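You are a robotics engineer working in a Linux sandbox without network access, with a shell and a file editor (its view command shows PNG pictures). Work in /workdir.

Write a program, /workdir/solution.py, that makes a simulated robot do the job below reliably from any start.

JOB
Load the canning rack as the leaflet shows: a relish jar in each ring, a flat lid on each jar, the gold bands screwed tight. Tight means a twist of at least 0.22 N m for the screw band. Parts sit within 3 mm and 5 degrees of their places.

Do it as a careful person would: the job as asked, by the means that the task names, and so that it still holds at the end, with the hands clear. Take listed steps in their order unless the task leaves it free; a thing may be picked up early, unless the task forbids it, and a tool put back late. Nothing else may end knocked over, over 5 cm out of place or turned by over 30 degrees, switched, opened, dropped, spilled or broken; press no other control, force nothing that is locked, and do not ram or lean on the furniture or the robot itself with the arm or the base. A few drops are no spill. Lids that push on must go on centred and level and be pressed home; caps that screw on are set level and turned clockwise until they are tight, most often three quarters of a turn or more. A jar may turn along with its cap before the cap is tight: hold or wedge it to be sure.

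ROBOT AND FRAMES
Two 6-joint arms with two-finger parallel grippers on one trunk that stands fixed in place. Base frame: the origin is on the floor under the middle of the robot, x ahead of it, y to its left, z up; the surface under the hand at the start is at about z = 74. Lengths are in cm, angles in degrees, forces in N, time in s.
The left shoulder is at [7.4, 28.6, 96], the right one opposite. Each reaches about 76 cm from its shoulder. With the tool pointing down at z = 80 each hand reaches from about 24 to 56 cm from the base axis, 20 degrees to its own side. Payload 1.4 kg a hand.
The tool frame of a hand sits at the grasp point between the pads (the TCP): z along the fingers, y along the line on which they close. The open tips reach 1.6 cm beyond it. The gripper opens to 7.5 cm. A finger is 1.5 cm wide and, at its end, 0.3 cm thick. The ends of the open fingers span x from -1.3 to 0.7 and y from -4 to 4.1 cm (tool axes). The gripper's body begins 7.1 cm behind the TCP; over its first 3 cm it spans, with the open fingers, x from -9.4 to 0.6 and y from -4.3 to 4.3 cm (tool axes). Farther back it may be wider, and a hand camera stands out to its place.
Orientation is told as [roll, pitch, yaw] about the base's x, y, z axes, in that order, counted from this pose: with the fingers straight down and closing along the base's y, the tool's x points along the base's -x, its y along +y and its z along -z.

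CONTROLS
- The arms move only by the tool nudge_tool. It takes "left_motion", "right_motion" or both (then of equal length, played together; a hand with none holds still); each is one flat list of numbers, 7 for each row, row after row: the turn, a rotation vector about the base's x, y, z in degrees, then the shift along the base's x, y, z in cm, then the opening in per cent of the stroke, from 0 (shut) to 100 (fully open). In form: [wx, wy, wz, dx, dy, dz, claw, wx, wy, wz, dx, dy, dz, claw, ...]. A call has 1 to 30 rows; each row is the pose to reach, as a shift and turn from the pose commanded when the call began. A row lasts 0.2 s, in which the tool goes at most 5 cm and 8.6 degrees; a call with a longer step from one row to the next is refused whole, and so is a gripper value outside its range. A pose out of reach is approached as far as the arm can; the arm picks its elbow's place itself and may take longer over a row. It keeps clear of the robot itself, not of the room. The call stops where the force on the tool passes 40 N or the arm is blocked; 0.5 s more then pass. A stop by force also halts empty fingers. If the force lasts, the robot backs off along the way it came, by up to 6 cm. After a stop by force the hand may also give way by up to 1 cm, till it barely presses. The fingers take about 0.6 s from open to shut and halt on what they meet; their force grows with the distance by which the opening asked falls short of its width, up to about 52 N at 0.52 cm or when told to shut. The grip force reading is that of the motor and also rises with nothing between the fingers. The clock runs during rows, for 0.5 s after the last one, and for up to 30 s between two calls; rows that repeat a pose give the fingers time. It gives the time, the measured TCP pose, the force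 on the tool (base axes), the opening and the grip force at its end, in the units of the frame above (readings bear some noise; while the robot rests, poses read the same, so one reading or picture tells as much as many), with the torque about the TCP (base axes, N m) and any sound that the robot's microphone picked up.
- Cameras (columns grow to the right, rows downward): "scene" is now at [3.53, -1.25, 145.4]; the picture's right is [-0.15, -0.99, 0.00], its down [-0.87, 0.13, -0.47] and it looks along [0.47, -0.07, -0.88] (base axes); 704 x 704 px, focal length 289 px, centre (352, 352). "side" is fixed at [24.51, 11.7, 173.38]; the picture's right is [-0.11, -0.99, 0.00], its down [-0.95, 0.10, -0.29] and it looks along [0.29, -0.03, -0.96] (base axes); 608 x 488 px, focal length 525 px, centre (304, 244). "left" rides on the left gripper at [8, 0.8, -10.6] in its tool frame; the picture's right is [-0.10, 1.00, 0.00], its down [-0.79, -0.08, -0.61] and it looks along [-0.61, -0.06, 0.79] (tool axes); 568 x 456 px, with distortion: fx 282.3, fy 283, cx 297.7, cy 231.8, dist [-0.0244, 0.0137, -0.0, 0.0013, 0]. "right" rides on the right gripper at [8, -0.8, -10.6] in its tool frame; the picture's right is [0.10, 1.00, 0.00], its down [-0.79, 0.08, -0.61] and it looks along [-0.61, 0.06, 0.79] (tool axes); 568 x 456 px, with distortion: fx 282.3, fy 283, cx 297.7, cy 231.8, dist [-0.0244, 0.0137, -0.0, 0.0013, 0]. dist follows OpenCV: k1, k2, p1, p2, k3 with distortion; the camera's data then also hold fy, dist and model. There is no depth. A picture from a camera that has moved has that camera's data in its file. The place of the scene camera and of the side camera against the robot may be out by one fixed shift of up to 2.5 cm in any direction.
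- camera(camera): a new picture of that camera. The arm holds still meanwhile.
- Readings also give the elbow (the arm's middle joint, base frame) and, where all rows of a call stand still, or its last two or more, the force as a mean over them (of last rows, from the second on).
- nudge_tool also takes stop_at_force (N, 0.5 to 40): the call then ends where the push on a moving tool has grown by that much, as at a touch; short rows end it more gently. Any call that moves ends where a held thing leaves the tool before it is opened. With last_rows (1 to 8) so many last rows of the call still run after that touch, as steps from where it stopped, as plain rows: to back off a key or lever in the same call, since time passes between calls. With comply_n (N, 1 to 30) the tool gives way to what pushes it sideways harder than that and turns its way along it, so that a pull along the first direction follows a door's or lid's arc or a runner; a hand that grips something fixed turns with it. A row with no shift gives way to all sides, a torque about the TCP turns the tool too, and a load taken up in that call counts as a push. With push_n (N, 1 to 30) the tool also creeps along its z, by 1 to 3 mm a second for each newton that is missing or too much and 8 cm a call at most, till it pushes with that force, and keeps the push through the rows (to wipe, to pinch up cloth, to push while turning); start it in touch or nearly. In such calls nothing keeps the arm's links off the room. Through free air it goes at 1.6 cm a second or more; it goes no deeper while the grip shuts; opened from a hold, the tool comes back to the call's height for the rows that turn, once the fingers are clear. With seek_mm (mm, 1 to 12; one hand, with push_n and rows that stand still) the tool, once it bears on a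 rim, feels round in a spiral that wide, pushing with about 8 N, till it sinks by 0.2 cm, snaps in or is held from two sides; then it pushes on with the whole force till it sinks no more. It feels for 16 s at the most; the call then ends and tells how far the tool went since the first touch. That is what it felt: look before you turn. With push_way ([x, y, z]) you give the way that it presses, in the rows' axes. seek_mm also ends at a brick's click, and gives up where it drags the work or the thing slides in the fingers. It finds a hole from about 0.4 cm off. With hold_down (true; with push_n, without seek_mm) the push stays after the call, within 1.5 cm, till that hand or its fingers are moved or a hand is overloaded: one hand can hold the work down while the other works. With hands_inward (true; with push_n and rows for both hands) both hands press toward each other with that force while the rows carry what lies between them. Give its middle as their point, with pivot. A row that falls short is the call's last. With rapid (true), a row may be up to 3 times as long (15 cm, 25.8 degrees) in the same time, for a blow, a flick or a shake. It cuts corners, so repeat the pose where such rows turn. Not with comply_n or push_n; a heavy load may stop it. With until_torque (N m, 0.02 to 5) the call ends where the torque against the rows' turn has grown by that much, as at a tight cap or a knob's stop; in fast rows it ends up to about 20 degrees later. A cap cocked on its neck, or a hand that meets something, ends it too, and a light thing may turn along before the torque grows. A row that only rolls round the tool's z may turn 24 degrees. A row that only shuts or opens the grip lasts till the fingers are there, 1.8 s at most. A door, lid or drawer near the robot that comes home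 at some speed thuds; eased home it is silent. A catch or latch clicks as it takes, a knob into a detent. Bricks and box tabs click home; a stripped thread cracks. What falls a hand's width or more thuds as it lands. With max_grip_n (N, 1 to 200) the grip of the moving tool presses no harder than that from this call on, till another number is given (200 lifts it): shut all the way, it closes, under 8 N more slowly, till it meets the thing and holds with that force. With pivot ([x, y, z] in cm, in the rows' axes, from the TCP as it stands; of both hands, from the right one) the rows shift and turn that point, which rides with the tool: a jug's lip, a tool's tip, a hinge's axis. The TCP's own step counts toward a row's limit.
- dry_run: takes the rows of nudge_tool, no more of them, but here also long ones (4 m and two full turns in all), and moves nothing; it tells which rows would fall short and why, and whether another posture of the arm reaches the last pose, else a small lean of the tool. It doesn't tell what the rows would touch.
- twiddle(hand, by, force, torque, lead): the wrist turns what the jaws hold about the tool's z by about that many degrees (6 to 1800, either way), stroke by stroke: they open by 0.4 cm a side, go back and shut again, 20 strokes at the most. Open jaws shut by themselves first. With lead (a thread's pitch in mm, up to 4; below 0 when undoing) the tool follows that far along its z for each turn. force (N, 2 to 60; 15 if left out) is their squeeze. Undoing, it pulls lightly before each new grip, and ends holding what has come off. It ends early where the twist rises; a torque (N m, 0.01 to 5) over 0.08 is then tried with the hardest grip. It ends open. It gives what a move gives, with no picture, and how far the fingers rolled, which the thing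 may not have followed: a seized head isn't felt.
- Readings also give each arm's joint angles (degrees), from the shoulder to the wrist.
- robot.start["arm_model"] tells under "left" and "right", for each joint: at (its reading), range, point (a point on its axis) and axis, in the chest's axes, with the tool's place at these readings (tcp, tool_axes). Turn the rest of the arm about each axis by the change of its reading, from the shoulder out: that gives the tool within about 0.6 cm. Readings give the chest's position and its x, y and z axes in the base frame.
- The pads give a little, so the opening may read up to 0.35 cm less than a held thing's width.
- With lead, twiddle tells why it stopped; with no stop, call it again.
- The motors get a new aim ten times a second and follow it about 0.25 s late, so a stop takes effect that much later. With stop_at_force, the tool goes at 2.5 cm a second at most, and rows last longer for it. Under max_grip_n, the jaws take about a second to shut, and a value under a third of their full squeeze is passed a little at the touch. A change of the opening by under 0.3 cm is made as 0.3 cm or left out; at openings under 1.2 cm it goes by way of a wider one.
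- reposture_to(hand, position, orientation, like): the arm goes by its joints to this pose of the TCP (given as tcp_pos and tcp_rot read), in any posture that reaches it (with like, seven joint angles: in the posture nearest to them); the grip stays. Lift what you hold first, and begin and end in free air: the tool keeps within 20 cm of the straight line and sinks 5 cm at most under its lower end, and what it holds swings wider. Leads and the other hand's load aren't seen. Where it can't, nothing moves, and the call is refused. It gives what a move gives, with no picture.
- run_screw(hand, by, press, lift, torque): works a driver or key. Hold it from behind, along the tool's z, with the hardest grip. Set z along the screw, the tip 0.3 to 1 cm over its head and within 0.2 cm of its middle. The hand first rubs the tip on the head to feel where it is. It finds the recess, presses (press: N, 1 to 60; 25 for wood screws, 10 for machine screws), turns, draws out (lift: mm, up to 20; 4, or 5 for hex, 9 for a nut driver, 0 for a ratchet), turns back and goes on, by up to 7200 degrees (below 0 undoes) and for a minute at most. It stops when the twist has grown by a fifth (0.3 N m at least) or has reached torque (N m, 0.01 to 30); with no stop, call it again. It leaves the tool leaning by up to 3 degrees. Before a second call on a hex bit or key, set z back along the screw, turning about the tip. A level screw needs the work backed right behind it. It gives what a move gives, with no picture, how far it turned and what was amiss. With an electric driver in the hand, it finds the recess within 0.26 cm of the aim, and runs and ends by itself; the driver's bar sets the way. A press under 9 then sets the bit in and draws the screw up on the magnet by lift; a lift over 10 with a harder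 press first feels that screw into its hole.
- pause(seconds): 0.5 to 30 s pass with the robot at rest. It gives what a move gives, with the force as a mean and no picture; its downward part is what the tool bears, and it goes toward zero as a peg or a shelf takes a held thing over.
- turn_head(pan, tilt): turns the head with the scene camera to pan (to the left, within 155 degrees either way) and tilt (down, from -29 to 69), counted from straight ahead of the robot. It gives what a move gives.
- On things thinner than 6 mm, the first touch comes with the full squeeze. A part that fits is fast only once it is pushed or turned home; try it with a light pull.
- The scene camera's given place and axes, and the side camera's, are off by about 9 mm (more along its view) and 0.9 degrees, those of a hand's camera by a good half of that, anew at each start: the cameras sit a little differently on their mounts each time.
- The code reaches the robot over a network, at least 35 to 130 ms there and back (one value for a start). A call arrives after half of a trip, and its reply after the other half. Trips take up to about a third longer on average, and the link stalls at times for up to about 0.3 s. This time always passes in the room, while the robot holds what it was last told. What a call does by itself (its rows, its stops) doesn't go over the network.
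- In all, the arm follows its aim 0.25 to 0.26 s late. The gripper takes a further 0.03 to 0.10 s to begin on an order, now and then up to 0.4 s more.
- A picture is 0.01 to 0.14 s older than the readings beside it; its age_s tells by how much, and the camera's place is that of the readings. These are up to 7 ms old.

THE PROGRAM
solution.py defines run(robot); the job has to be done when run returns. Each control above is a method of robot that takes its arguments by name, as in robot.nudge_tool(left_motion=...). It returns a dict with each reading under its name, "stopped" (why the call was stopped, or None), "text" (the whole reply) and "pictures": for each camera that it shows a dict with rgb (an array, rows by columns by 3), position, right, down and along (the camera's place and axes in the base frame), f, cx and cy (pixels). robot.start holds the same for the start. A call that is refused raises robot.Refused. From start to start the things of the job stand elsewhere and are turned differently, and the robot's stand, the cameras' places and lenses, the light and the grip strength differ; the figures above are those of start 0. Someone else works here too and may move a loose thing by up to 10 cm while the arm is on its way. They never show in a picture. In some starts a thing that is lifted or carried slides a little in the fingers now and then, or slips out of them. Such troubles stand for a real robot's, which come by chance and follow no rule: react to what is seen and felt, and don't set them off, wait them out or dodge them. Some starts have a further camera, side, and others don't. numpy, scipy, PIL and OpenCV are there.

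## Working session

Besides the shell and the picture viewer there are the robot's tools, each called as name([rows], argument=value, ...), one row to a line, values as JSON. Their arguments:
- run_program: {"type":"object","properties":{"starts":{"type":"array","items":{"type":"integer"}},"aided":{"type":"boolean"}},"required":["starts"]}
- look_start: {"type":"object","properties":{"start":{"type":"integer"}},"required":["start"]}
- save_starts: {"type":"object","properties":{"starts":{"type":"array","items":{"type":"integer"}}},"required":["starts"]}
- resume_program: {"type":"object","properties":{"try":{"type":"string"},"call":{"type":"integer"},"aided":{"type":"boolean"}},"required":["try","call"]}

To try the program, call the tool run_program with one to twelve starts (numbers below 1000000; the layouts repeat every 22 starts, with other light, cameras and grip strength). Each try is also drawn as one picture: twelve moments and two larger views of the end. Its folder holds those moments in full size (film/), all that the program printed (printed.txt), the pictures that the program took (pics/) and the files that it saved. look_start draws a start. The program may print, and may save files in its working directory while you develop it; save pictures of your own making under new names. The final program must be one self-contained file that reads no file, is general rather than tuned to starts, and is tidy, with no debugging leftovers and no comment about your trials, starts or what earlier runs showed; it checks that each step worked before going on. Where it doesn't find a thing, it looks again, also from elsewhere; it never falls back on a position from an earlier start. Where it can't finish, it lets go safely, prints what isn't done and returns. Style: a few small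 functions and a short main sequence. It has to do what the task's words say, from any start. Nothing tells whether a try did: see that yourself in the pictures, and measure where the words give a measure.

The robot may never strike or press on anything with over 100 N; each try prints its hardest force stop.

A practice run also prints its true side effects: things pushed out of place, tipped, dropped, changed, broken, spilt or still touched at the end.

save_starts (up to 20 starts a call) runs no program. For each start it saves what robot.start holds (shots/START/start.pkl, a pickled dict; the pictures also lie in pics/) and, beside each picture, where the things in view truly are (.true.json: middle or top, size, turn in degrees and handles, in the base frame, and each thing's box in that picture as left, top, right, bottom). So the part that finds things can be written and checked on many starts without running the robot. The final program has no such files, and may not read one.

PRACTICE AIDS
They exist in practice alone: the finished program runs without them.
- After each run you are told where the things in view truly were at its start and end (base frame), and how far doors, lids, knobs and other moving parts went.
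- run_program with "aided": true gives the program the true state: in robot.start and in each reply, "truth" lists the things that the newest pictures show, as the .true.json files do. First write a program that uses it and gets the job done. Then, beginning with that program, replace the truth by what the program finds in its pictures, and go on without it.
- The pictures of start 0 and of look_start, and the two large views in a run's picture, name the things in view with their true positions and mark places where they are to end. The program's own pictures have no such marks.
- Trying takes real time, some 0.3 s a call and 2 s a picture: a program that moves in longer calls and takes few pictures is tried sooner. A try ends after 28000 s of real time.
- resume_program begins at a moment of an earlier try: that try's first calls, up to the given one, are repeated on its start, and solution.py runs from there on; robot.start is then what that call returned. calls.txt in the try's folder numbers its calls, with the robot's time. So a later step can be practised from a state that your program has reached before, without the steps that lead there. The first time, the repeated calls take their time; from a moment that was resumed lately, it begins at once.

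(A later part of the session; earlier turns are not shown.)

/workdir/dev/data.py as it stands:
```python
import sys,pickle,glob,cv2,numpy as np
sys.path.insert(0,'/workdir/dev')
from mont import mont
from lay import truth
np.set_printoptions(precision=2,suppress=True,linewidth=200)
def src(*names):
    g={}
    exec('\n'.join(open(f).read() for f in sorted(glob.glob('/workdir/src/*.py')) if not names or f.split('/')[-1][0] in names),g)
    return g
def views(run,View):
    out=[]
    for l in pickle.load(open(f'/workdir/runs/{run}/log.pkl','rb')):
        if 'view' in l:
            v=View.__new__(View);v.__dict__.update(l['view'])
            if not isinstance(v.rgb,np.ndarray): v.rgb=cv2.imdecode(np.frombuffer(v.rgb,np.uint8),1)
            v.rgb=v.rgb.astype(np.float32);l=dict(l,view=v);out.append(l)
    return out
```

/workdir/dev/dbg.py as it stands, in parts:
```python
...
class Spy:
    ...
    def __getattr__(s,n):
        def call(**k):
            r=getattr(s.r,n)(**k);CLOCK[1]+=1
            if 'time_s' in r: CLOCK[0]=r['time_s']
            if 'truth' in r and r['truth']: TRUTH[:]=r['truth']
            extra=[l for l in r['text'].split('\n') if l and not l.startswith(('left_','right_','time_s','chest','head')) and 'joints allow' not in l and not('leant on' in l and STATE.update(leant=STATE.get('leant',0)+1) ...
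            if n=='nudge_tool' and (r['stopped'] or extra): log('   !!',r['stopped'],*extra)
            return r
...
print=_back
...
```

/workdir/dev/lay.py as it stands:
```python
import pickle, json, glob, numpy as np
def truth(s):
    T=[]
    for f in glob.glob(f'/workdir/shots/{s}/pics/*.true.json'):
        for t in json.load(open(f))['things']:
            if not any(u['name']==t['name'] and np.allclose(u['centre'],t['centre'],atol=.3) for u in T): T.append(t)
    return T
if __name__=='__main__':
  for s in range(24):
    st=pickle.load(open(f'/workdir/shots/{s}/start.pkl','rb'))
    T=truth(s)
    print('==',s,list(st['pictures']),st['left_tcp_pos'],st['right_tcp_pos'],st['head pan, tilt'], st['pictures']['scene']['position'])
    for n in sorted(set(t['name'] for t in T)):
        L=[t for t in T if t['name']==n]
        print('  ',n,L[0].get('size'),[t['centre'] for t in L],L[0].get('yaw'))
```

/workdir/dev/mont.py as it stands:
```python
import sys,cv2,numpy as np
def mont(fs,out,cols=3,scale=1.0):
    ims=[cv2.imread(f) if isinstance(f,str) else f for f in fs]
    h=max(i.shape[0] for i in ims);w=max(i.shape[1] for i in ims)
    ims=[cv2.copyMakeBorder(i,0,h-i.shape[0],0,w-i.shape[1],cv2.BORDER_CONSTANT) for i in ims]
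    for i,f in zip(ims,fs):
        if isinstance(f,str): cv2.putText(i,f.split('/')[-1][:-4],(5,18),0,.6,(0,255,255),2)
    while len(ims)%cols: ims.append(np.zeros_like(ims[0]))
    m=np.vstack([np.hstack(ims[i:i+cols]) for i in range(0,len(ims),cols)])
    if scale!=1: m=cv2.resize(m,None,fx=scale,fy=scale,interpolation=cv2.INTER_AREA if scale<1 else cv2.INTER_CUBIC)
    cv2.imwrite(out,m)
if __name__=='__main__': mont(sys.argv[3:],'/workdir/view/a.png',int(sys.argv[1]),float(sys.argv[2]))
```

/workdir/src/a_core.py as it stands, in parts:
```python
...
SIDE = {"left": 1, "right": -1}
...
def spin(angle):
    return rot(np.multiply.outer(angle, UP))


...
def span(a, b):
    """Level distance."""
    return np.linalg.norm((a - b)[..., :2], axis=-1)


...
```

```bash
cd /workdir; cat > dev/sum.sh <<'E'
# sum.sh RUNPREFIX : troubles and errors of each start
for d in /workdir/runs/$1_start*; do echo "== ${d##*/} $(grep ' real ' $d/out.txt)"; grep -a "^[0-9]* TROUBLE\|^[0-9]*    !!\|^[A-Za-z]*Error" $d/out.txt | grep -v "too much" | sed "s/'//g;s/work, //;s/load_next, //" | cut -c1-${2:-170}; done
E
sh dev/sum.sh 031
```

```text
== 031_start44 736 real 1273
419 TROUBLE the band does not go over the neck of its jar @ [seat_band, start_band]
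446    !! stopped in row 1 (right hand): the force on the tool passed its limit at 40 N (the readings are from after the stop); the commanded pose is now the measured one
446 TROUBLE the right arm stopped: stopped in row 1 (right hand): the force on the tool passed its limit at 40 N (the readings are from after the stop); the commanded pos
447    !! None stops so far: 1, the hardest at 40 N
448    !! None stops so far: 1, the hardest at 40 N
449    !! None stops so far: 1, the hardest at 40 N
450    !! None stops so far: 1, the hardest at 40 N
451    !! None stops so far: 1, the hardest at 40 N
452    !! None stops so far: 1, the hardest at 40 N
454    !! None stops so far: 1, the hardest at 40 N
456    !! None stops so far: 1, the hardest at 40 N
457    !! None stops so far: 1, the hardest at 40 N
459    !! None stops so far: 1, the hardest at 40 N
460    !! None stops so far: 1, the hardest at 40 N
461    !! None stops so far: 1, the hardest at 40 N
463    !! None stops so far: 1, the hardest at 40 N
464    !! None stops so far: 1, the hardest at 40 N
465    !! None stops so far: 1, the hardest at 40 N
466    !! None stops so far: 1, the hardest at 40 N
467    !! None stops so far: 1, the hardest at 40 N
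468    !! None stops so far: 1, the hardest at 40 N
469    !! None stops so far: 1, the hardest at 40 N
470    !! None stops so far: 1, the hardest at 40 N
471    !! None stops so far: 1, the hardest at 40 N
473    !! None stops so far: 1, the hardest at 40 N
474    !! None stops so far: 1, the hardest at 40 N
475    !! None stops so far: 1, the hardest at 40 N
476    !! None stops so far: 1, the hardest at 40 N
477    !! None stops so far: 1, the hardest at 40 N
479    !! None stops so far: 1, the hardest at 40 N
480    !! None stops so far: 1, the hardest at 40 N
481    !! None stops so far: 1, the hardest at 40 N
482    !! None stops so far: 1, the hardest at 40 N
483    !! None stops so far: 1, the hardest at 40 N
485    !! None stops so far: 1, the hardest at 40 N
486    !! None stops so far: 1, the hardest at 40 N
487    !! None stops so far: 1, the hardest at 40 N
488    !! None stops so far: 1, the hardest at 40 N
489    !! None stops so far: 1, the hardest at 40 N
491    !! None stops so far: 1, the hardest at 40 N
492    !! None stops so far: 1, the hardest at 40 N
493    !! None stops so far: 1, the hardest at 40 N
494    !! None stops so far: 1, the hardest at 40 N
495    !! None stops so far: 1, the hardest at 40 N
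497    !! None stops so far: 1, the hardest at 40 N
498    !! None stops so far: 1, the hardest at 40 N
499    !! None stops so far: 1, the hardest at 40 N
500    !! None stops so far: 1, the hardest at 40 N
501    !! None stops so far: 1, the hardest at 40 N
502    !! None stops so far: 1, the hardest at 40 N
504    !! None stops so far: 1, the hardest at 40 N
505    !! None stops so far: 1, the hardest at 40 N
506    !! None stops so far: 1, the hardest at 40 N
507    !! None stops so far: 1, the hardest at 40 N
508    !! None stops so far: 1, the hardest at 40 N
510    !! None stops so far: 1, the hardest at 40 N
511    !! None stops so far: 1, the hardest at 40 N
512    !! None stops so far: 1, the hardest at 40 N
513    !! None stops so far: 1, the hardest at 40 N
514    !! None stops so far: 1, the hardest at 40 N
516    !! None stops so far: 1, the hardest at 40 N
517    !! None stops so far: 1, the hardest at 40 N
518    !! None stops so far: 1, the hardest at 40 N
519    !! None stops so far: 1, the hardest at 40 N
520    !! None stops so far: 1, the hardest at 40 N
522    !! None stops so far: 1, the hardest at 40 N
523    !! None stops so far: 1, the hardest at 40 N
524    !! None stops so far: 1, the hardest at 40 N
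525    !! None stops so far: 1, the hardest at 40 N
526    !! None stops so far: 1, the hardest at 40 N
527    !! None stops so far: 1, the hardest at 40 N
528    !! None stops so far: 1, the hardest at 40 N
529    !! None stops so far: 1, the hardest at 40 N
530    !! None stops so far: 1, the hardest at 40 N
531    !! None stops so far: 1, the hardest at 40 N
532    !! None stops so far: 1, the hardest at 40 N
533    !! None stops so far: 1, the hardest at 40 N
534    !! None stops so far: 1, the hardest at 40 N
535    !! None stops so far: 1, the hardest at 40 N
536    !! None stops so far: 1, the hardest at 40 N
537    !! None stops so far: 1, the hardest at 40 N
538    !! None stops so far: 1, the hardest at 40 N
539    !! None stops so far: 1, the hardest at 40 N
540    !! None stops so far: 1, the hardest at 40 N
541    !! None stops so far: 1, the hardest at 40 N
542    !! None stops so far: 1, the hardest at 40 N
543    !! None stops so far: 1, the hardest at 40 N
544    !! None stops so far: 1, the hardest at 40 N
545    !! None stops so far: 1, the hardest at 40 N
546    !! None stops so far: 1, the hardest at 40 N
547    !! None stops so far: 1, the hardest at 40 N
548    !! None stops so far: 1, the hardest at 40 N
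549    !! None stops so far: 1, the hardest at 40 N
550    !! None stops so far: 1, the hardest at 40 N
551    !! None stops so far: 1, the hardest at 40 N
552    !! None stops so far: 1, the hardest at 40 N
553    !! None stops so far: 1, the hardest at 40 N
554    !! None stops so far: 1, the hardest at 40 N
555    !! None stops so far: 1, the hardest at 40 N
556    !! None stops so far: 1, the hardest at 40 N
557    !! None stops so far: 1, the hardest at 40 N
558    !! None stops so far: 1, the hardest at 40 N
559    !! None stops so far: 1, the hardest at 40 N
560    !! None stops so far: 1, the hardest at 40 N
561    !! None stops so far: 1, the hardest at 40 N
562    !! None stops so far: 1, the hardest at 40 N
563    !! None stops so far: 1, the hardest at 40 N
565    !! None stops so far: 1, the hardest at 40 N
566    !! None stops so far: 1, the hardest at 40 N
568    !! None stops so far: 1, the hardest at 40 N
569    !! None stops so far: 1, the hardest at 40 N
570    !! None stops so far: 1, the hardest at 40 N
572    !! None stops so far: 1, the hardest at 40 N
573    !! None stops so far: 1, the hardest at 40 N
574    !! None stops so far: 1, the hardest at 40 N
575    !! None stops so far: 1, the hardest at 40 N
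576    !! None stops so far: 1, the hardest at 40 N
577    !! None stops so far: 1, the hardest at 40 N
578    !! None stops so far: 1, the hardest at 40 N
580    !! None stops so far: 1, the hardest at 40 N
581    !! None stops so far: 1, the hardest at 40 N
582    !! None stops so far: 1, the hardest at 40 N
583    !! None stops so far: 1, the hardest at 40 N
584    !! None stops so far: 1, the hardest at 40 N
586    !! None stops so far: 1, the hardest at 40 N
587    !! None stops so far: 1, the hardest at 40 N
588    !! None stops so far: 1, the hardest at 40 N
589    !! None stops so far: 1, the hardest at 40 N
590    !! None stops so far: 1, the hardest at 40 N
592    !! None stops so far: 1, the hardest at 40 N
594    !! None stops so far: 1, the hardest at 40 N
595    !! None stops so far: 1, the hardest at 40 N
596    !! None stops so far: 1, the hardest at 40 N
597    !! None stops so far: 1, the hardest at 40 N
598    !! None stops so far: 1, the hardest at 40 N
600    !! None stops so far: 1, the hardest at 40 N
601    !! None stops so far: 1, the hardest at 40 N
602    !! None stops so far: 1, the hardest at 40 N
603    !! None stops so far: 1, the hardest at 40 N
604    !! None stops so far: 1, the hardest at 40 N
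605    !! None stops so far: 1, the hardest at 40 N
607    !! None stops so far: 1, the hardest at 40 N
608    !! None stops so far: 1, the hardest at 40 N
609    !! None stops so far: 1, the hardest at 40 N
610    !! None stops so far: 1, the hardest at 40 N
611    !! None stops so far: 1, the hardest at 40 N
613    !! None stops so far: 1, the hardest at 40 N
614    !! None stops so far: 1, the hardest at 40 N
615    !! None stops so far: 1, the hardest at 40 N
616    !! None stops so far: 1, the hardest at 40 N
617    !! None stops so far: 1, the hardest at 40 N
619    !! None stops so far: 1, the hardest at 40 N
620    !! None stops so far: 1, the hardest at 40 N
621    !! None stops so far: 1, the hardest at 40 N
622    !! None stops so far: 1, the hardest at 40 N
623    !! None stops so far: 1, the hardest at 40 N
625    !! None stops so far: 1, the hardest at 40 N
626    !! None stops so far: 1, the hardest at 40 N
627    !! None stops so far: 1, the hardest at 40 N
628    !! None stops so far: 1, the hardest at 40 N
629    !! None stops so far: 1, the hardest at 40 N
630    !! None stops so far: 1, the hardest at 40 N
632    !! None stops so far: 1, the hardest at 40 N
633    !! None stops so far: 1, the hardest at 40 N
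634    !! None stops so far: 1, the hardest at 40 N
635    !! None stops so far: 1, the hardest at 40 N
636    !! None stops so far: 1, the hardest at 40 N
638    !! None stops so far: 1, the hardest at 40 N
639    !! None stops so far: 1, the hardest at 40 N
640    !! None stops so far: 1, the hardest at 40 N
641    !! None stops so far: 1, the hardest at 40 N
642    !! None stops so far: 1, the hardest at 40 N
644    !! None stops so far: 1, the hardest at 40 N
645    !! None stops so far: 1, the hardest at 40 N
646    !! None stops so far: 1, the hardest at 40 N
647    !! None stops so far: 1, the hardest at 40 N
648    !! None stops so far: 1, the hardest at 40 N
650    !! None stops so far: 1, the hardest at 40 N
650 TROUBLE the band does not go over the neck of its jar @ [seat_band, start_band]
651    !! None stops so far: 1, the hardest at 40 N
652    !! None stops so far: 1, the hardest at 40 N
653    !! None stops so far: 1, the hardest at 40 N
654    !! None stops so far: 1, the hardest at 40 N
655    !! None stops so far: 1, the hardest at 40 N
656    !! None stops so far: 1, the hardest at 40 N
657    !! None stops so far: 1, the hardest at 40 N
658    !! None stops so far: 1, the hardest at 40 N
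659    !! None stops so far: 1, the hardest at 40 N
660    !! None stops so far: 1, the hardest at 40 N
662    !! None stops so far: 1, the hardest at 40 N
664    !! None stops so far: 1, the hardest at 40 N
666    !! None stops so far: 1, the hardest at 40 N
667    !! None stops so far: 1, the hardest at 40 N
669    !! None stops so far: 1, the hardest at 40 N
670    !! None stops so far: 1, the hardest at 40 N
671 TROUBLE the band is not where it should be @ [pick_up, refit]
672    !! None stops so far: 1, the hardest at 40 N
673    !! None stops so far: 1, the hardest at 40 N
674    !! None stops so far: 1, the hardest at 40 N
675    !! None stops so far: 1, the hardest at 40 N
676    !! None stops so far: 1, the hardest at 40 N
677    !! None stops so far: 1, the hardest at 40 N
679    !! None stops so far: 1, the hardest at 40 N
681    !! None stops so far: 1, the hardest at 40 N
682    !! None stops so far: 1, the hardest at 40 N
684    !! None stops so far: 1, the hardest at 40 N
685    !! None stops so far: 1, the hardest at 40 N
687    !! None stops so far: 1, the hardest at 40 N
688    !! None stops so far: 1, the hardest at 40 N
689    !! None stops so far: 1, the hardest at 40 N
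690    !! None stops so far: 1, the hardest at 40 N
691    !! None stops so far: 1, the hardest at 40 N
692    !! None stops so far: 1, the hardest at 40 N
693    !! None stops so far: 1, the hardest at 40 N
695    !! None stops so far: 1, the hardest at 40 N
696    !! None stops so far: 1, the hardest at 40 N
697    !! None stops so far: 1, the hardest at 40 N
698    !! None stops so far: 1, the hardest at 40 N
699    !! None stops so far: 1, the hardest at 40 N
701    !! None stops so far: 1, the hardest at 40 N
702    !! None stops so far: 1, the hardest at 40 N
703    !! None stops so far: 1, the hardest at 40 N
704    !! None stops so far: 1, the hardest at 40 N
705    !! None stops so far: 1, the hardest at 40 N
707    !! None stops so far: 1, the hardest at 40 N
708    !! None stops so far: 1, the hardest at 40 N
709    !! None stops so far: 1, the hardest at 40 N
710    !! None stops so far: 1, the hardest at 40 N
711    !! None stops so far: 1, the hardest at 40 N
713    !! None stops so far: 1, the hardest at 40 N
714    !! None stops so far: 1, the hardest at 40 N
715    !! None stops so far: 1, the hardest at 40 N
716    !! None stops so far: 1, the hardest at 40 N
717    !! None stops so far: 1, the hardest at 40 N
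719    !! None stops so far: 1, the hardest at 40 N
720    !! None stops so far: 1, the hardest at 40 N
722    !! None stops so far: 1, the hardest at 40 N
723    !! None stops so far: 1, the hardest at 40 N
724    !! None stops so far: 1, the hardest at 40 N
725    !! None stops so far: 1, the hardest at 40 N
726    !! None stops so far: 1, the hardest at 40 N
728    !! None stops so far: 1, the hardest at 40 N
729    !! None stops so far: 1, the hardest at 40 N
730    !! None stops so far: 1, the hardest at 40 N
731    !! None stops so far: 1, the hardest at 40 N
732    !! None stops so far: 1, the hardest at 40 N
733    !! None stops so far: 1, the hardest at 40 N
735    !! None stops so far: 1, the hardest at 40 N
735 TROUBLE the band does not go over the neck of its jar @ [seat_band, start_band]
== 031_start45 741 real 1290
370 TROUBLE the band does not go over the neck of its jar @ [seat_band, start_band]
537 TROUBLE the band does not go over the neck of its jar @ [seat_band, start_band]
604 TROUBLE the band does not go over the neck of its jar @ [seat_band, start_band]
667 TROUBLE the band does not go over the neck of its jar @ [seat_band, start_band]
740 TROUBLE the band does not go over the neck of its jar @ [seat_band, start_band]
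== 031_start46 634 real 1127
287 TROUBLE the band does not go over the neck of its jar @ [seat_band, start_band]
388 TROUBLE the band does not go over the neck of its jar @ [seat_band, start_band]
459 TROUBLE the band does not go over the neck of its jar @ [seat_band, start_band]
565 TROUBLE the body is not where it should be @ [seat_band, start_band, line_up, refit]
633 TROUBLE the band does not go over the neck of its jar @ [seat_band, start_band]
== 031_start48 586 real 932
305 TROUBLE the band does not go over the neck of its jar @ [seat_band, start_band]
395 TROUBLE the band does not go over the neck of its jar @ [seat_band, start_band]
456 TROUBLE the band does not go over the neck of its jar @ [seat_band, start_band]
526 TROUBLE the band does not go over the neck of its jar @ [seat_band, start_band]
585 TROUBLE the band does not go over the neck of its jar @ [seat_band, start_band]
== 031_start49 722 real 1427
291 TROUBLE no hand can get at a lid @ [next_move]
529 TROUBLE the band does not go over the neck of its jar @ [seat_band, start_band]
585 TROUBLE the band does not go over the neck of its jar @ [seat_band, start_band]
655 TROUBLE the band does not go over the neck of its jar @ [seat_band, start_band]
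721 TROUBLE the band does not go over the neck of its jar @ [seat_band, start_band]
== 031_start50 329 real 543
295    !! None right hand out of reach, approached as far as the arm can: row 6 (row 6: the arm would meet the robots body; short by 0.2 cm and 4.0 degrees)
295 TROUBLE the right arm stopped: out of reach @ [pick_up, travel, follow, send]
307 TROUBLE the right hand cannot get at the lid @ [plan_for]
316 TROUBLE no hand can get at a lid @ [next_move]
322 TROUBLE no hand can get at a lid @ [next_move]
328 TROUBLE no hand can get at a lid @ [next_move]
== 031_start51 359 real 644
159 TROUBLE the rack is not where it should be @ [seat_jar, bring_over]
188    !! stopped in row 6 (left hand): the held thing left the tool; the commanded pose is now the measured one stopped in row 6 (left hand): the held thing left the too
188 TROUBLE the left arm stopped: stopped in row 6 (left hand): the held thing left the tool; the commanded pose is now the measured one @ [seat_jar, bring_over, travel, 
341    !! stopped in row 7 (left hand): the held thing left the tool; the commanded pose is now the measured one stopped in row 7 (left hand): the held thing left the too
341 TROUBLE the left arm stopped: stopped in row 7 (left hand): the held thing left the tool; the commanded pose is now the measured one @ [seat_lid, bring_over, travel, 
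352 TROUBLE no hand can get at a lid @ [next_move]
358 TROUBLE no hand can get at a lid @ [next_move]
== 031_start52 613 real 1017
332 TROUBLE the band does not go over the neck of its jar @ [seat_band, start_band]
398 TROUBLE the band does not go over the neck of its jar @ [seat_band, start_band]
479 TROUBLE the band does not go over the neck of its jar @ [seat_band, start_band]
547 TROUBLE the band does not go over the neck of its jar @ [seat_band, start_band]
612 TROUBLE the band does not go over the neck of its jar @ [seat_band, start_band]
== 031_start53 744 real 1174
401 TROUBLE the band does not go over the neck of its jar @ [seat_band, start_band]
464 TROUBLE the band does not go over the neck of its jar @ [seat_band, start_band]
550 TROUBLE the band does not go over the neck of its jar @ [seat_band, start_band]
650 TROUBLE the band does not go over the neck of its jar @ [seat_band, start_band]
743 TROUBLE the band does not go over the neck of its jar @ [seat_band, start_band]
== 031_start54 98 real 184
77 TROUBLE the jar is not where it should be @ [seat_jar, bring_over, find_load, refit]
82 TROUBLE something holds the left hand back @ [recover, set_down, settle]
87 TROUBLE something holds the left hand back @ [recover, set_down, settle]
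92 TROUBLE something holds the left hand back @ [recover, set_down, settle]
97 TROUBLE something holds the left hand back @ [recover, set_down, settle]
== 031_start55 875 real 1785
491 TROUBLE the band does not go over the neck of its jar @ [seat_band, start_band]
548 TROUBLE the band does not go over the neck of its jar @ [seat_band, start_band]
690 TROUBLE the band does not go over the neck of its jar @ [seat_band, start_band]
804 TROUBLE something holds the left hand back @ [tighten_next, tighten, take_hold, grasp, approach, settle]
874 TROUBLE the right hand has no proper hold (width 6.62 cm) @ [tighten_next, tighten, take_hold, grasp, shut]
== 031_start57 569 real 956
308 TROUBLE the band does not go over the neck of its jar @ [seat_band, start_band]
368 TROUBLE the band does not go over the neck of its jar @ [seat_band, start_band]
486 TROUBLE the band does not go over the neck of its jar @ [seat_band, start_band]
547 TROUBLE the band does not go over the neck of its jar @ [seat_band, start_band]
568 TROUBLE the band is not where it should be @ [pick_up, refit]
```

```bash
cd /workdir; sed -i "s/grep -v \"too much\"/grep -v \"too much\\\\|stops so far\"/" dev/sum.sh; sed -i "s/'chest','head'))/'chest','head','stops so far'))/" dev/dbg.py; sed -i '/stops so far/d' runs/031_start44/out.txt; awk '/NEXT band/{c++} c==1' runs/031_start48/out.txt | cut -c1-210 | head -50
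```

```text
261 NEXT band [42.07 -7.96 73.99] l p20 h-36 c0.1 ring 2
264  note#49  b(53,-7)0.3 b(42,-8)0.4 [0, 0, 4]
264  plan l p20 h-36 c0.1 -> l p20 h37 c3.9
268    fit#50 band moved [ 0.24  0.15 -0.14] s0.94 err [ 0.57  0.01 -0.16] t0
274    shut w5.7 trim[ 0.13  0.04 -0.25]
278    fit#51 band moved [-0. -0.  0.] s0.80 err [ 0.69  0.02 -0.08] t0
278    sight#51 True err [ 0.6   0.11 -0.04] -0.5
278    fit#51 lid moved [ 0.04 -0.12 -0.03] s0.80 err [ 0.58  0.07 -0.07] t0
278    over: held [0.57 0.   1.79] target-ring [ 0.04 -0.12  6.7 ]
278    line_up lag-0.01
284    fit#52 band moved [-0.  0. -0.] s0.75 err [ 0.67 -0.   -0.1 ] t0
284    fit#52 body moved [ 0.02 -0.07  0.06] s0.52 err [ 0.6  -0.    0.02] t0
290    fit#53 band moved [-0. -0.  0.] s0.76 err [ 0.54 -0.1  -0.1 ] t0
290    fit#53 body moved [-0.04 -0.07 -0.01] s0.53 err [ 0.56 -0.07  0.01] t0
290    lined  jar [ 0.02 -0.12  0.  ] y-102 t0 lid [ 0.  0. -0.] y8 t0 band [0.1 0.1 2.2] y-16 t0 rack [37.8 10.4] -90
291    line_up lag0.57
297    fit#54 band moved [-0.  0. -0.] s0.75 err [ 0.49 -0.15 -0.16] t0
297    fit#54 body moved [-0.05 -0.06 -0.09] s0.53 err [ 0.51 -0.13 -0.07] t0
297    lined  jar [ 0.02 -0.12  0.  ] y-102 t0 lid [ 0.1 -0.1 -0. ] y8 t0 band [0.1 0.1 2.4] y-16 t0 rack [37.8 10.4] -90
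298    line_up lag0.66
304    fit#55 band moved [-0. -0.  0.] s0.76 err [ 0.57 -0.11 -0.09] t0
304    fit#55 body moved [0.02 0.05 0.12] s0.53 err [ 0.53 -0.08  0.04] t0
304    lined  jar [ 0.02 -0.12  0.  ] y-102 t0 lid [ 0.1 -0.1 -0. ] y8 t0 band [-0.1  0.1  2.3] y-16 t0 rack [37.8 10.4] -90
305 TROUBLE the band does not go over the neck of its jar @ ['work', 'load_next', 'seat_band', 'start_band']
308  SETDOWN [45. -6. 74.] -22.709389957361473
317    sight#56 True err [ 0.45 -0.04 -0.01] -0.9
317   rings [2, 2, 2, 2] [0.44 0.79 0.33] [0.49 1.01 0.42] [0.48 1.11 0.32] [0.51 0.63 0.34]
321  note#58  b(45,-6)0.5 b(53,-6)0.7 b(67,-23)1.2 b(56,4)0.6 [0, 0, 4]
321 RECOVERED [2, 2, 2, 2]
321 STEP [2, 2, 2, 2]
```

```bash
cd /workdir; for s in 44 45 46 49 52 53 55 57; do echo == $s; awk '/NEXT band/{c++} c>=1' runs/031_start$s/out.txt | grep -a " plan\|lined\|line_up\|started\|go over" | sed 's/ rack .*//; s/ y-*[0-9]* / /g; s/ jar \[[^]]*\] t[0-9]*//; s/TROUBLE.*/FAIL/; s/line_up//; s/lined//; s/  */ /g; s/^[0-9]* //; s/plan.*->/\n/; s/ t0//g; s/lid \[\([^]]*\) -*0\. *\]/L[\1]/; s/band /B/' | tr -d '\n' | sed 's/ \([lr] p\)/\n\1/g' | cut -c1-260; echo; done
```

```text
== 44

r p40 h80 c5.9lag0.02lid [ 0. -0.4 0.1] t4 B[-0.1 -0.2 2.2] t2lag0.63lid [ 0.1 -0.4 0.1] t3 B[ 0. -0.3 2.4] t2lag0.54L[-0.1 0.] B[ 0. -0.4 2.4] t1FAIL
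r p40 h80 c5.9
r p40 h80 c5.9lag-0.08L[ 0.1 0.] B[ 0.1 -0.1 2.3] t1lag0.50L[ 0.1 0.] B[-0.1 -0.1 1.8] t1started lag0.37 L[ 0.1 0.1] B[-0.2 -0.2 1.3]
r p40 h80 c6.4lag0.09L[ 0. 0.1] B[0. 0.1 2.6] t1lag0.63L[ 0. 0.] B[0. 0. 2.]lag0.54L[ 0. 0.] B[0. 0. 2.2]FAIL
r p40 h79 c6.4
r p40 h79 c6.4lag-0.06L[ 0.1 0.] B[0. 0. 1.9] t1lag0.52L[ 0.1 0.] B[ 0. -0.2 1.8] t1lag0.56L[ 0. 0.] B[ 0.1 -0.2 2. ]FAILfoot = start_band(arm, bring_over(arm, bench, ring, plan))raise Trouble("the Bdoes not go over the neck of its jar")<run_path>.Trouble: the

== 45

l p20 h33 c4.0lag0.04L[ 0. 0.] B[-0.1 0. 2.2]started lag0.03 L[-0.1 0.] B[0. 0. 0.6] t4
l p40 h59 c5.0lag-0.11L[ 0. 0.] B[0. 0. 2.1] t1lag0.54L[ 0. 0.] B[-0.1 -0.2 2.2] t1lag0.63L[ 0.1 0.1] B[ 0. -0.1 2.3] t1FAIL
l p25 h59 c4.1lag-0.10L[ 0.1 0.] B[0. 0. 2.2] t1lag0.57L[ 0. 0.] B[0. 0.1 2.2] t1lag0.74L[-0.1 0.1] B[0. 0. 2.2] t1started lag-0.07 L[ 0.1 0.] t1 B[0.1 0. 0.5] t1
r p20 h132 c3.9lag0.02L[ 0. 0.] B[0. 0. 2.2]lag0.55L[ 0. 0.] B[ 0. -0.1 2.2] t1lag0.49L[ 0. 0.] B[0. 0. 2.2]FAIL
r p20 h132 c3.9lag-0.12L[ 0. 0.1] B[0. 0. 2.2]lag0.50L[ 0.1 0.1] B[ 0.1 -0.1 2.2]lag0.52L[ 0. 0.] B[0. 0.1 2.3]FAIL
r p20 h132 c3.9lag-0.11L[ 0. 0.1] B[ 0. -0.1 1.9] t1lag0.50L[ 0. 0.] B[ 0. -0.2 2.4]lag0.55L[ 0. 0.] B[ 0.1 -0.1 2.3]FAIL
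r p20 h132 c3.9lag0.12L[ 0. 0.] B[-0.1 0. 1.9] t1lag0.55L[ 0. 0.] B[ 0. -0.1 2.2]lag0.48L[ 0. 0.] B[-0.1 -0.1 2.2] t1FAILfoot = start_band(arm, bring_over(arm, bench, ring, plan))raise Trouble("the Bdoes not go over the neck of its jar")<run_path>.Trouble: the

== 46

r p35 h81 c5.5lag0.06L[ 0. 0.] B[ 0. -0.1 1.7] t1lag0.44L[ 0. 0.] B[ 0.1 -0.1 2.2]lag0.61L[ 0.1 0.] B[ 0. -0.1 2.1] t1FAIL
r p30 h71 c5.7lag-0.01L[ 0.1 0.1] B[ 0. -0.1 2.1]lag0.57L[ 0.1 0.1] B[-0.1 0. 1.8]lag0.52L[ 0.1 0.1] B[0. 0. 2.1]FAIL
r p30 h71 c5.7lag0.05L[ 0.1 0.] B[ 0.1 -0.1 2.1]lag0.61L[ 0.1 0.] B[ 0.1 -0.1 2. ]lag0.56L[ 0. 0.] B[ 0.1 -0.1 2.2]FAIL
r p30 h71 c5.7lag-0.01L[-0.1 -0.1] B[ 0.1 -0.1 2.1]started lag-0.08 L[ 0. -0.1] B[0. 0. 0.5]
r p45 h79 c6.9lag-0.02FAIL
l p25 h19 c5.1lag0.12L[-0.1 -0.1] B[-0.3 -0.1 2.3] t2lag0.48L[ 0. 0.] B[-0.2 0. 2.6] t2lag0.58L[ 0.1 0.] B[-0.1 0. 2.4] t2FAILfoot = start_band(arm, bring_over(arm, bench, ring, plan))raise Trouble("the Bdoes not go over the neck of its jar")<run_path>.Trouble

== 49

r p40 h76 c6.3lag-0.06L[ 0.1 -0.1] B[ 0.1 -0.1 1.9] t1lag0.51L[ 0. 0.] B[0.1 0.1 2.1] t2started lag-0.11 L[ 0. 0.] B[ 0. -0.1 0.5]
r p20 h64 c4.7lag0.07L[ 0. 0.] B[0.3 0.2 2.2]started lag0.06 L[ 0. 0.] B[0. 0. 0.5]
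l p20 h31 c4.0lag-0.03L[ 0. 0.] B[0.1 0.1 2.1]lag0.54L[ 0. 0.] B[0.1 0. 2.2]lag0.54L[ 0.1 -0.1] B[ 0. -0.2 2.2]FAIL
l p20 h31 c4.0lag0.01L[ 0.1 -0.1] B[ 0.1 -0.1 2.2]lag0.65L[ 0.1 0.] B[0.1 0. 2.1]lag0.60L[ 0. 0.] B[0.1 0. 2.1]FAIL
l p20 h31 c4.0lag0.07L[ 0.1 -0.1] B[0.1 0. 2.1]lag0.63L[ 0.1 -0.1] B[0.1 0. 2.1]lag0.71L[ 0.1 -0.1] B[ 0.1 -0.1 2.2]FAIL
l p20 h31 c4.0lag-0.01L[ 0.1 -0.1] B[-0.1 0. 1.8] t1lag0.58L[ 0.1 -0.1] B[ 0. -0.1 2.1]lag0.55L[ 0. 0.] B[-0.1 -0.1 2.2] t1FAILfoot = start_band(arm, bring_over(arm, bench, ring, plan))raise Trouble("the Bdoes not go over the neck of its jar")<run_path>.Troubl

== 52

l p40 h24 c5.9lag-0.06lid [-0.1 -0.3 0.1] t3 B[0. 0. 2.1]lag0.72lid [-0.1 -0.3 0.1] t3 B[-0.1 0. 2. ]lag0.71lid [ 0. -0.3 0.1] t3 B[-0.1 -0.1 2.3]FAIL
l p40 h24 c5.9lag0.06L[-0.1 0.] B[-0.1 0. 2.2]lag0.50L[ 0. -0.1] B[-0.1 -0.2 2.3]lag0.50L[-0.1 0.] B[-0.2 -0.1 2.3]FAIL
l p40 h24 c5.9lag0.01L[ 0. -0.1] B[-0.1 -0.1 2.1] t1lag0.59L[ 0. 0.] B[-0.1 0.1 2.1] t1lag0.53L[ 0. -0.1] B[-0.2 -0.1 2.3]FAIL
l p40 h24 c5.9lag0.10L[-0.1 0.] B[-0.1 0.1 2.1]lag0.59L[ 0. -0.1] B[0.1 0. 2.3]lag0.51L[ 0. -0.1] B[ 0. -0.1 2.3]FAIL
l p40 h24 c5.9lag0.00L[ 0. -0.1] B[ 0. -0.1 2.1]lag0.56L[ 0. -0.1] B[-0.2 0. 1.9] t1lag0.52L[ 0. 0.] B[-0.1 0.1 2.2]FAILfoot = start_band(arm, bring_over(arm, bench, ring, plan))raise Trouble("the Bdoes not go over the neck of its jar")<run_path>.Trouble: the 

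== 53

r p20 h86 c4.3lag0.07B[ 0. -0.1 2.2]lag0.41B[-0.1 0. 2.2]started lag0.34 B[-0.6 -0.2 1.1]
r p35 h89 c5.8lag-0.09lid [0.3 0. 0.1] t3 B[ 0. -0.1 2.2]lag0.55lid [0.3 0.1 0.1] t3 B[0. 0. 2.1] t1lag0.60lid [0.3 0.2 0.1] t3 B[0.1 0. 2.7]FAIL
r p35 h89 c5.8lag0.01lid [0.2 0.2 0.1] t3 B[0. 0. 2.2]lag0.54lid [0.3 0.2 0.1] t4 B[-0.1 -0.2 2. ] t1lag0.58lid [0.3 0.3 0.1] t5 B[-0.2 -0.1 2.3]FAIL
r p35 h89 c5.8lag-0.01lid [0.7 0.6 0.2] t9 B[0.2 1.2 2.7]lag0.49lid [0.5 0.4 0.1] t6 B[ 0. -0.2 2.4]lag0.61lid [0.5 0.4 0.1] t6 B[-0.2 -0.1 2.3] t1FAIL
r p35 h89 c5.8lag0.10lid [0.6 0.5 0.1] t7 B[-0.1 1.4 2.6]lag0.44lid [0.6 0.5 0.1] t7 B[-0.1 -0.1 2.3]lag0.56lid [0.5 0.3 0.1] t6 B[-0.1 -0.2 2.2]FAIL
r p35 h89 c5.8lag-0.53lid [0.1 0.2 0.1] t3 B[-0.2 -0.1 2.2]lag0.53L[ 0. 0.] B[ 0. -0.1 2.2]lag0.45L[ 0. 0.] B[-0.1 -0.1 2.4]FAILfoot = start_band(arm, bring_over(arm, bench, ring, plan))raise Trouble("the Bdoes not go over the neck of its jar")<run_path>.Troub

== 55

l p40 h10 c6.4lag0.08L[-0.1 0.1] B[-0.1 0.1 1.7]started lag-0.07 L[ 0. 0.] B[0. 0. 0.5]
r p25 h81 c4.7lag-0.10L[ 0. 0.] B[0.1 0. 2.2] t1started lag-0.07 L[ 0. 0.] t1 B[0. 0.1 0.5] t1
r p35 h96 c5.4lag-0.04L[ 0. 0.1] B[0.1 0. 2.2] t1lag0.52L[ 0. 0.] B[0.1 0. 2.1] t1lag0.61L[ 0. 0.] B[0. 0. 2.2] t1FAIL
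l p20 h24 c4.2lag0.04L[ 0. -0.1] B[ 0. -0.1 2.2] t1lag0.76L[ 0. -0.1] B[0. 0. 2.1] t1lag0.81L[ 0.1 0.] B[0.1 0.2 1.9]FAIL
l p20 h24 c4.2lag-0.11L[ 0.1 0.] B[0. 0. 1.8]lag0.78L[ 0. 0.] B[ 0.1 -0.1 2.1]started lag0.08 L[ 0. 0.] B[0.1 0. 0.5]
r p20 h106 c3.9lag0.07L[ 0. 0.] B[ 0.1 -0.1 2.2] t1lag0.52L[ 0. 0.1] B[ 0.1 -0.1 2.3] t1lag0.57L[ 0. 0.1] B[0.1 0. 2.3] t1FAIL
l p20 h8 c4.6lag0.03L[-0.1 0.1] B[ 0.1 -0.1 2.2] t1started lag-0.09 L[-0.1 0.] B[0. 0. 0.5]shut(plan.arm, plan.grip)

== 57

r p20 h106 c4.0lag0.09L[ 0. 0.1] B[-0.1 0. 2.4]lag0.45L[ 0. 0.1] B[ 0. -0.1 2.4]lag0.45L[ 0.1 0.1] B[ 0. -0.1 2.2]FAIL
r p20 h106 c4.0lag0.04L[ 0.1 0.] B[0. 0. 2.2]lag0.57L[ 0.1 0.] B[0. 0. 2.3]lag0.57L[ 0.1 0.] B[0. 0. 2.1]FAIL
r p20 h106 c4.0lag-0.00L[ 0.1 0.] B[ 0. -0.1 2.3]started lag0.37 L[ 0.1 0.] B[-0.2 -0.4 1.3]
r p35 h98 c5.7lag0.04L[-0.1 0.] B[-0.1 0. 2. ]lag0.52L[-0.1 0.] B[0. 0. 2.4] t1lag0.56L[ 0. 0.] B[ 0. -0.1 2.2]FAIL
r p30 h83 c5.9lag0.03L[ 0. 0.] B[ 0.1 -0.1 2.2] t1lag0.51L[ 0. 0.1] B[ 0. -0.1 2.1] t1lag0.50L[ 0. 0.1] B[ 0. -0.1 2.1]FAIL
r p30 h83 c5.9pick_up(bench, kind, foot, plan)
```

```bash
cd /workdir/dev; python3 - <<'E'
from data import *
globals().update(src())
R=[]
for f in sorted(glob.glob('../runs/031*/lags.pkl')):
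    L=pickle.load(open(f,'rb'))
    for i,l in enumerate(L):
        if l[1]=='band' and l[5].get('press')==4:
            sh=np.array([6,30*SIDE[l[0]],0]);b=np.degrees(np.arctan2(*(l[2]-sh)[1::-1]))
            R.append([int(f.split('start')[1][:2]),span(l[2],sh),*(spin(-b)@l[3]),*(spin(-b)@l[4][:3])])
R=np.array(R);ok=R[:,4]<.25
print('ok');print(R[ok]);print('fail',(~ok).sum());print(np.percentile(R[~ok],[5,25,50,75,95],axis=0));print(R[~ok][::5])
E
```

```text
ok
[[45.   44.7  -0.14  0.07  0.03  0.13  0.01  0.05]
 [45.   40.75 -0.13 -0.08 -0.07  0.03 -0.04  0.27]
 [46.   54.66 -0.18  0.01 -0.08 -0.05  0.1  -0.23]
 [49.   57.48 -0.4  -0.07 -0.11  0.04 -0.04 -0.1 ]
 [49.   50.63 -0.46  0.    0.06  0.17 -0.1   0.44]
 [55.   57.39 -0.15  0.1  -0.07  0.09  0.18 -0.26]
 [55.   50.54 -0.25  0.08 -0.07  0.05  0.21 -0.11]
 [55.   47.92 -0.19  0.04  0.08  0.13  0.03  0.26]
 [55.   49.62 -0.12 -0.1  -0.09 -0.12  0.13 -0.27]]
fail 123
[[44.   44.46 -0.35 -0.12  0.44 -0.08 -0.18 -0.15]
 [46.   45.71 -0.29 -0.04  0.51  0.01 -0.06 -0.05]
 [49.   52.17 -0.22  0.01  0.55  0.08  0.01  0.17]
 [53.   55.58 -0.1   0.06  0.59  0.14  0.09  0.34]
 [57.   57.39  0.09  0.12  0.71  0.21  0.19  0.53]]
[[44.   56.32 -0.07  0.05  0.63  0.15 -0.12  0.43]
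 [44.   58.26 -0.3   0.11  0.63  0.    0.03  0.49]
 [44.   58.31 -0.1  -0.12  0.47 -0.09  0.17 -0.21]
 [45.   40.68  0.    0.1   0.74 -0.1  -0.17 -0.06]
 [45.   45.58 -0.27  0.06  0.52 -0.08  0.09 -0.15]
 [45.   45.76 -0.31  0.14  0.55 -0.06 -0.1   0.16]
 [46.   54.76 -0.39 -0.02  0.58  0.14  0.06  0.53]
 [46.   54.6  -0.32 -0.04  0.56 -0.1   0.14  0.07]
 [48.   44.54 -0.05 -0.04  0.57  0.04  0.02  0.14]
 [48.   44.51 -0.22 -0.1   0.56 -0.02  0.04  0.13]
 [48.   44.6  -0.16 -0.02  0.59  0.24 -0.05  0.44]
 [49.   57.47 -0.32 -0.03  0.51  0.05  0.12  0.22]
 [49.   48.2  -0.25  0.02  0.6   0.06  0.11  0.15]
 [49.   48.26 -0.2  -0.08  0.58  0.14  0.05  0.02]
 [52.   56.42 -0.17 -0.06  0.48  0.06 -0.15  0.15]
 [52.   56.28 -0.05 -0.01  0.53 -0.   -0.11 -0.15]
 [52.   56.47 -0.25 -0.12  0.56  0.14 -0.05  0.66]
 [53.   55.43 -0.23  0.03  0.55  0.06  0.13  0.45]
 [53.   55.6  -0.01 -0.01  0.63  0.13  0.07 -0.07]
 [53.   55.26  0.16  0.07  0.56  0.14 -0.09  0.28]
 [55.   54.02 -0.25  0.1   0.52  0.1  -0.    0.21]
 [55.   48.39 -0.12 -0.03  0.89  0.09  0.21  0.27]
 [57.   47.86 -0.31  0.01  0.45  0.12 -0.06  0.44]
 [57.   47.85 -0.31 -0.    0.44  0.16  0.01  0.39]
 [57.   55.29 -0.32  0.04  0.51  0.11  0.15  0.15]]
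```

```bash
cd /workdir; for s in 44 45 46 48 49 50 51 52 53 55 57; do echo == $s; awk '/NEXT lid/{c=1} /NEXT band/{c=0} c>=1' runs/031_start$s/out.txt | grep -a " plan\|lined\|SEATED\|lid moved.*t[1-9]\|TROUBLE" | sed 's/ rack .*//; s/ y-*[0-9]* / /g; s/ jar \[[^]]*\] t[0-9]*//; s/TROUBLE.*/FAIL/; s/lined//; s/  */ /g; s/^[0-9]* //; s/plan.*->/\n/; s/ t0//g; s/lid //; s/fit#[0-9]* moved/ F/;s/ err.*\]//; s/SEATED/ =>/' | tr -d '\n' | sed 's/ \([lr] p\)/\n\1/g' | cut -c1-200; echo; done | grep -v "^$"
```

```text
== 44
r p35 h70 c6.2 F [-0. -0.01 0. ] s0.69 t1 F [-0. 0. 0.] s0.70 t1 F [-0. -0.01 0. ] s0.73 t1 F [ 0. 0. -0.] s0.69 t1 F [ 0. 0.01 -0. ] s0.67 t1[0. 0.2 1.1] t1 F [ 0.24 -0.19 0.04] s0.61 t5 F [ 0.25 -0.
l p25 h28 c4.9 F [ 0. 0. -0.] s0.75 t1[ 0.1 -0.3 1.5] F [ 0.3 -0.46 0.09] s0.69 t4 F [-0.62 -0.36 0.07] s0.68 t4 => [ 0. 0.1 -0. ]
l p20 h28 c4.0[0.1 0.1 0.9] F [ 0.7 -0.07 0.11] s0.60 t4 F [-0.03 -0.66 0.15] s0.74 t4 => [-0.1 0. -0. ]
r p20 h96 c4.0 F [-0.02 0.16 -0.09] s0.61 t1 F [ 0. -0.02 0.01] s0.59 t1[ 0. -0.1 1.1] t1 => [-0.1 0.1 -0. ]
== 45
l p20 h32 c4.0[0. 0. 1.1] => [ 0. 0. -0.]
l p20 h54 c3.9 F [-0. -0. 0.] s0.71 t1 F [-0. -0. 0.] s0.72 t1 F [-0. -0. 0.] s0.70 t1[0.1 0. 1.2] t1 => [ 0. 0. -0.]
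l p20 h45 c3.9 F [ 0. 0. -0.] s0.62 t1 F [-0. -0. 0.] s0.64 t1 F [ 0.01 0.01 -0. ] s0.66 t1 F [ 0. 0. -0.] s0.67 t1[0. 0.1 1.2] t1 => [ 0. 0. -0.]
l p25 h63 c4.1 F [-0.24 -0.38 0.43] s0.62 t1 F [-0. -0. 0.] s0.72 t1[-0.1 0. 1.2] t1 => [ 0. -0.1 -0. ]
== 46
r p30 h71 c5.8 F [ 0. 0.01 -0. ] s0.68 t1[0. 0. 1.3] => [ 0. 0. -0.]
l p25 h19 c5.2 F [-0.01 -0. 0. ] s0.60 t1[-0.1 -0.1 1.1] => [-0.1 -0.1 -0. ]
r p20 h107 c3.9 F [-0. 0. -0.] s0.67 t1[-0.1 0. 1.1] t1 => [-0.1 0. -0. ]
r p25 h80 c5.4 F [ 0. 0. -0.] s0.68 t1[ 0.1 -0.1 1.4] => [ 0. -0.1 -0. ]
== 48
l p20 h36 c3.9[-0.1 0. 1.3] => [ 0. 0. -0.]
l p20 h58 c3.9 F [0. 0. 0.] s0.77 t1 F [0. 0. 0.] s0.76 t1[0.1 0.1 1.3] t1 => [ 0. -0.1 -0. ]
l p20 h49 c3.8 F [ 0.01 0.01 -0.01] s0.67 t1 F [ 0. -0. -0.] s0.65 t1 F [-0.01 -0. 0.01] s0.63 t1[-0.1 0. 1.2] t1 => [ 0. -0.1 -0. ]
l p20 h62 c3.8[0. 0. 1.1] => [ 0. 0. -0.]
== 49
l p40 h8 c6.4 F [-0.01 -0. 0. ] s0.62 t1[0.1 0. 1.5] t1 => [ 0.1 -0.1 -0. ]
r p20 h59 c5.0 F [-0. -0. 0.] s0.76 t1 F [-0. -0. 0.] s0.71 t1[0.1 0. 0.9] t1 => [ 0. 0. -0.]
l p30 h41 c4.5[0.1 0. 1. ] => [ 0. 0. -0.]FAIL
r p8 h83 c5.8 F [ 0. -0. 0.] s0.74 t1 F [-0. -0. 0.] s0.75 t1[0. 0.1 1.2] t1 => [-0.1 0. -0. ]
== 50
l p35 h10 c6.2[0. 0.1 1.2] F [-0.52 -0.56 0.01] s0.58 t6 F [ 0.3 -0.18 -0.06] s0.38 t180 F [ 0.05 -0.2 -0.03] s0.38 t180 => 
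r p20 h68 c5.0[-0.1 0.2 1.1] F [-0.16 0.2 0.12] s0.66 t3 => [-0.2 0.2 0.1] t3
r p20 h98 c4.0 F [-0. -0. -0.] s0.67 t1[0. 0.3 1.3] => [ 0. 0. -0.] NoneFAILFAILFAILFAILFAILindex, plan, ring = next_move(arms, bench, kind)if STATE['n']>MAX_FAIL
== 51
l p20 h74 c3.9[0. 0.1 1.1] => [ 0.1 0. -0. ]
l p20 h87 c3.9 F [-0. 0. -0.] s0.79 t1[0. 0.1 1.2] t1 F [ 0.23 -0.03 0.12] s0.79 t3 => [0.3 0.1 0.1] t3
l p20 h107 c3.8 F [ 0. 0. -0.] s0.80 t1 F [-0. -0. -0.] s0.77 t1[0. 0.2 1. ] t1 F [0.16 0.29 0.07] s0.75 t3 => [ 0.1 0. -0. ]
l p20 h89 c3.8FAILFAILFAILindex, plan, ring = next_move(arms, bench, kind)if STATE['n']>MAX_FAIL
== 52
l p35 h14 c6.2[0.1 0.1 1.1] F [-0.05 -0.27 -0.03] s0.63 t3 => [-0.1 -0.3 0.1] t3
r p30 h88 c5.2[0. 0. 0.7] => [ 0. 0. -0.]
l p20 h38 c4.1 F [-0. -0. 0.] s0.79 t1 F [0. 0. 0.] s0.78 t1[0. 0.2 0.9] t1 => [ 0. 0. -0.]
l p35 h47 c4.7 F [-0.01 -0.01 0. ] s0.73 t1 F [ 0. 0. -0.] s0.73 t1 F [-0.01 -0. 0. ] s0.72 t1[-0.1 0.1 1.3] t1 => [ 0. 0. -0.]
== 53
r p20 h81 c4.5 F [-0. -0.01 0. ] s0.67 t1[0. 0.1 1.5] t1 F [-0.07 -1. -0.02] s0.44 t180 F [-0.18 -0.03 0.05] s0.47 t180 => 
l p20 h47 c3.9 F [ 0.01 0.01 -0.01] s0.73 t1 F [-0.01 -0.01 0. ] s0.75 t1[0.1 0.2 1.3] F [ 0.23 -0.04 0.14] s0.76 t3 => [0.3 0. 0.1] t3
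r p20 h128 c3.9 F [-0. 0. -0.] s0.63 t1 F [ 0. -0. 0.] s0.66 t1[-0.1 0.1 1.2] => [-0.1 0. -0. ]
r p20 h112 c4.1 F [0. 0. 0.] s0.69 t1 F [-0. 0. -0.] s0.68 t1[0. 0. 1.7] F [0.69 0.63 0.04] s0.55 t8 => [ 0. -0.1 -0. ]
== 55
l p40 h10 c6.4 F [ 0. -0. -0.] s0.69 t1[0. 0. 0.6] t1 => [-0.1 0.1 -0. ]
r p25 h81 c4.7[0. 0. 1.2] => [ 0. 0. -0.]
l p30 h39 c4.7[0.1 0.1 1. ] => [ 0. 0.1 -0. ]
l p45 h28 c5.5[-0.5 -0.4 1.3] F [-0.15 -0.29 0.02] s0.47 t7 => [ 0. 0. -0.]
== 57
r p20 h106 c4.0[0. 0. 1.1] => [ 0. 0.1 -0. ]
l p20 h43 c3.9 F [ 0.01 0.01 -0.01] s0.75 t1[0. 0. 1.5] => [-0.1 0. -0. ]
r p20 h135 c3.9 F [ 0. -0. 0.] s0.71 t1[-0.1 0. 1. ] => [-0.1 0. -0. ]
l p20 h56 c3.8 F [-0. -0. 0.] s0.75 t1 F [-0. -0. 0.] s0.73 t1 F [ 0. 0. -0.] s0.74 t1 F [ 0. 0. -0.] s0.75 t1 F [-0. -0. 0.] s0.74 t1[0. 0.1 1.3] t1 => [ 0. 0.1 -0. ]
```

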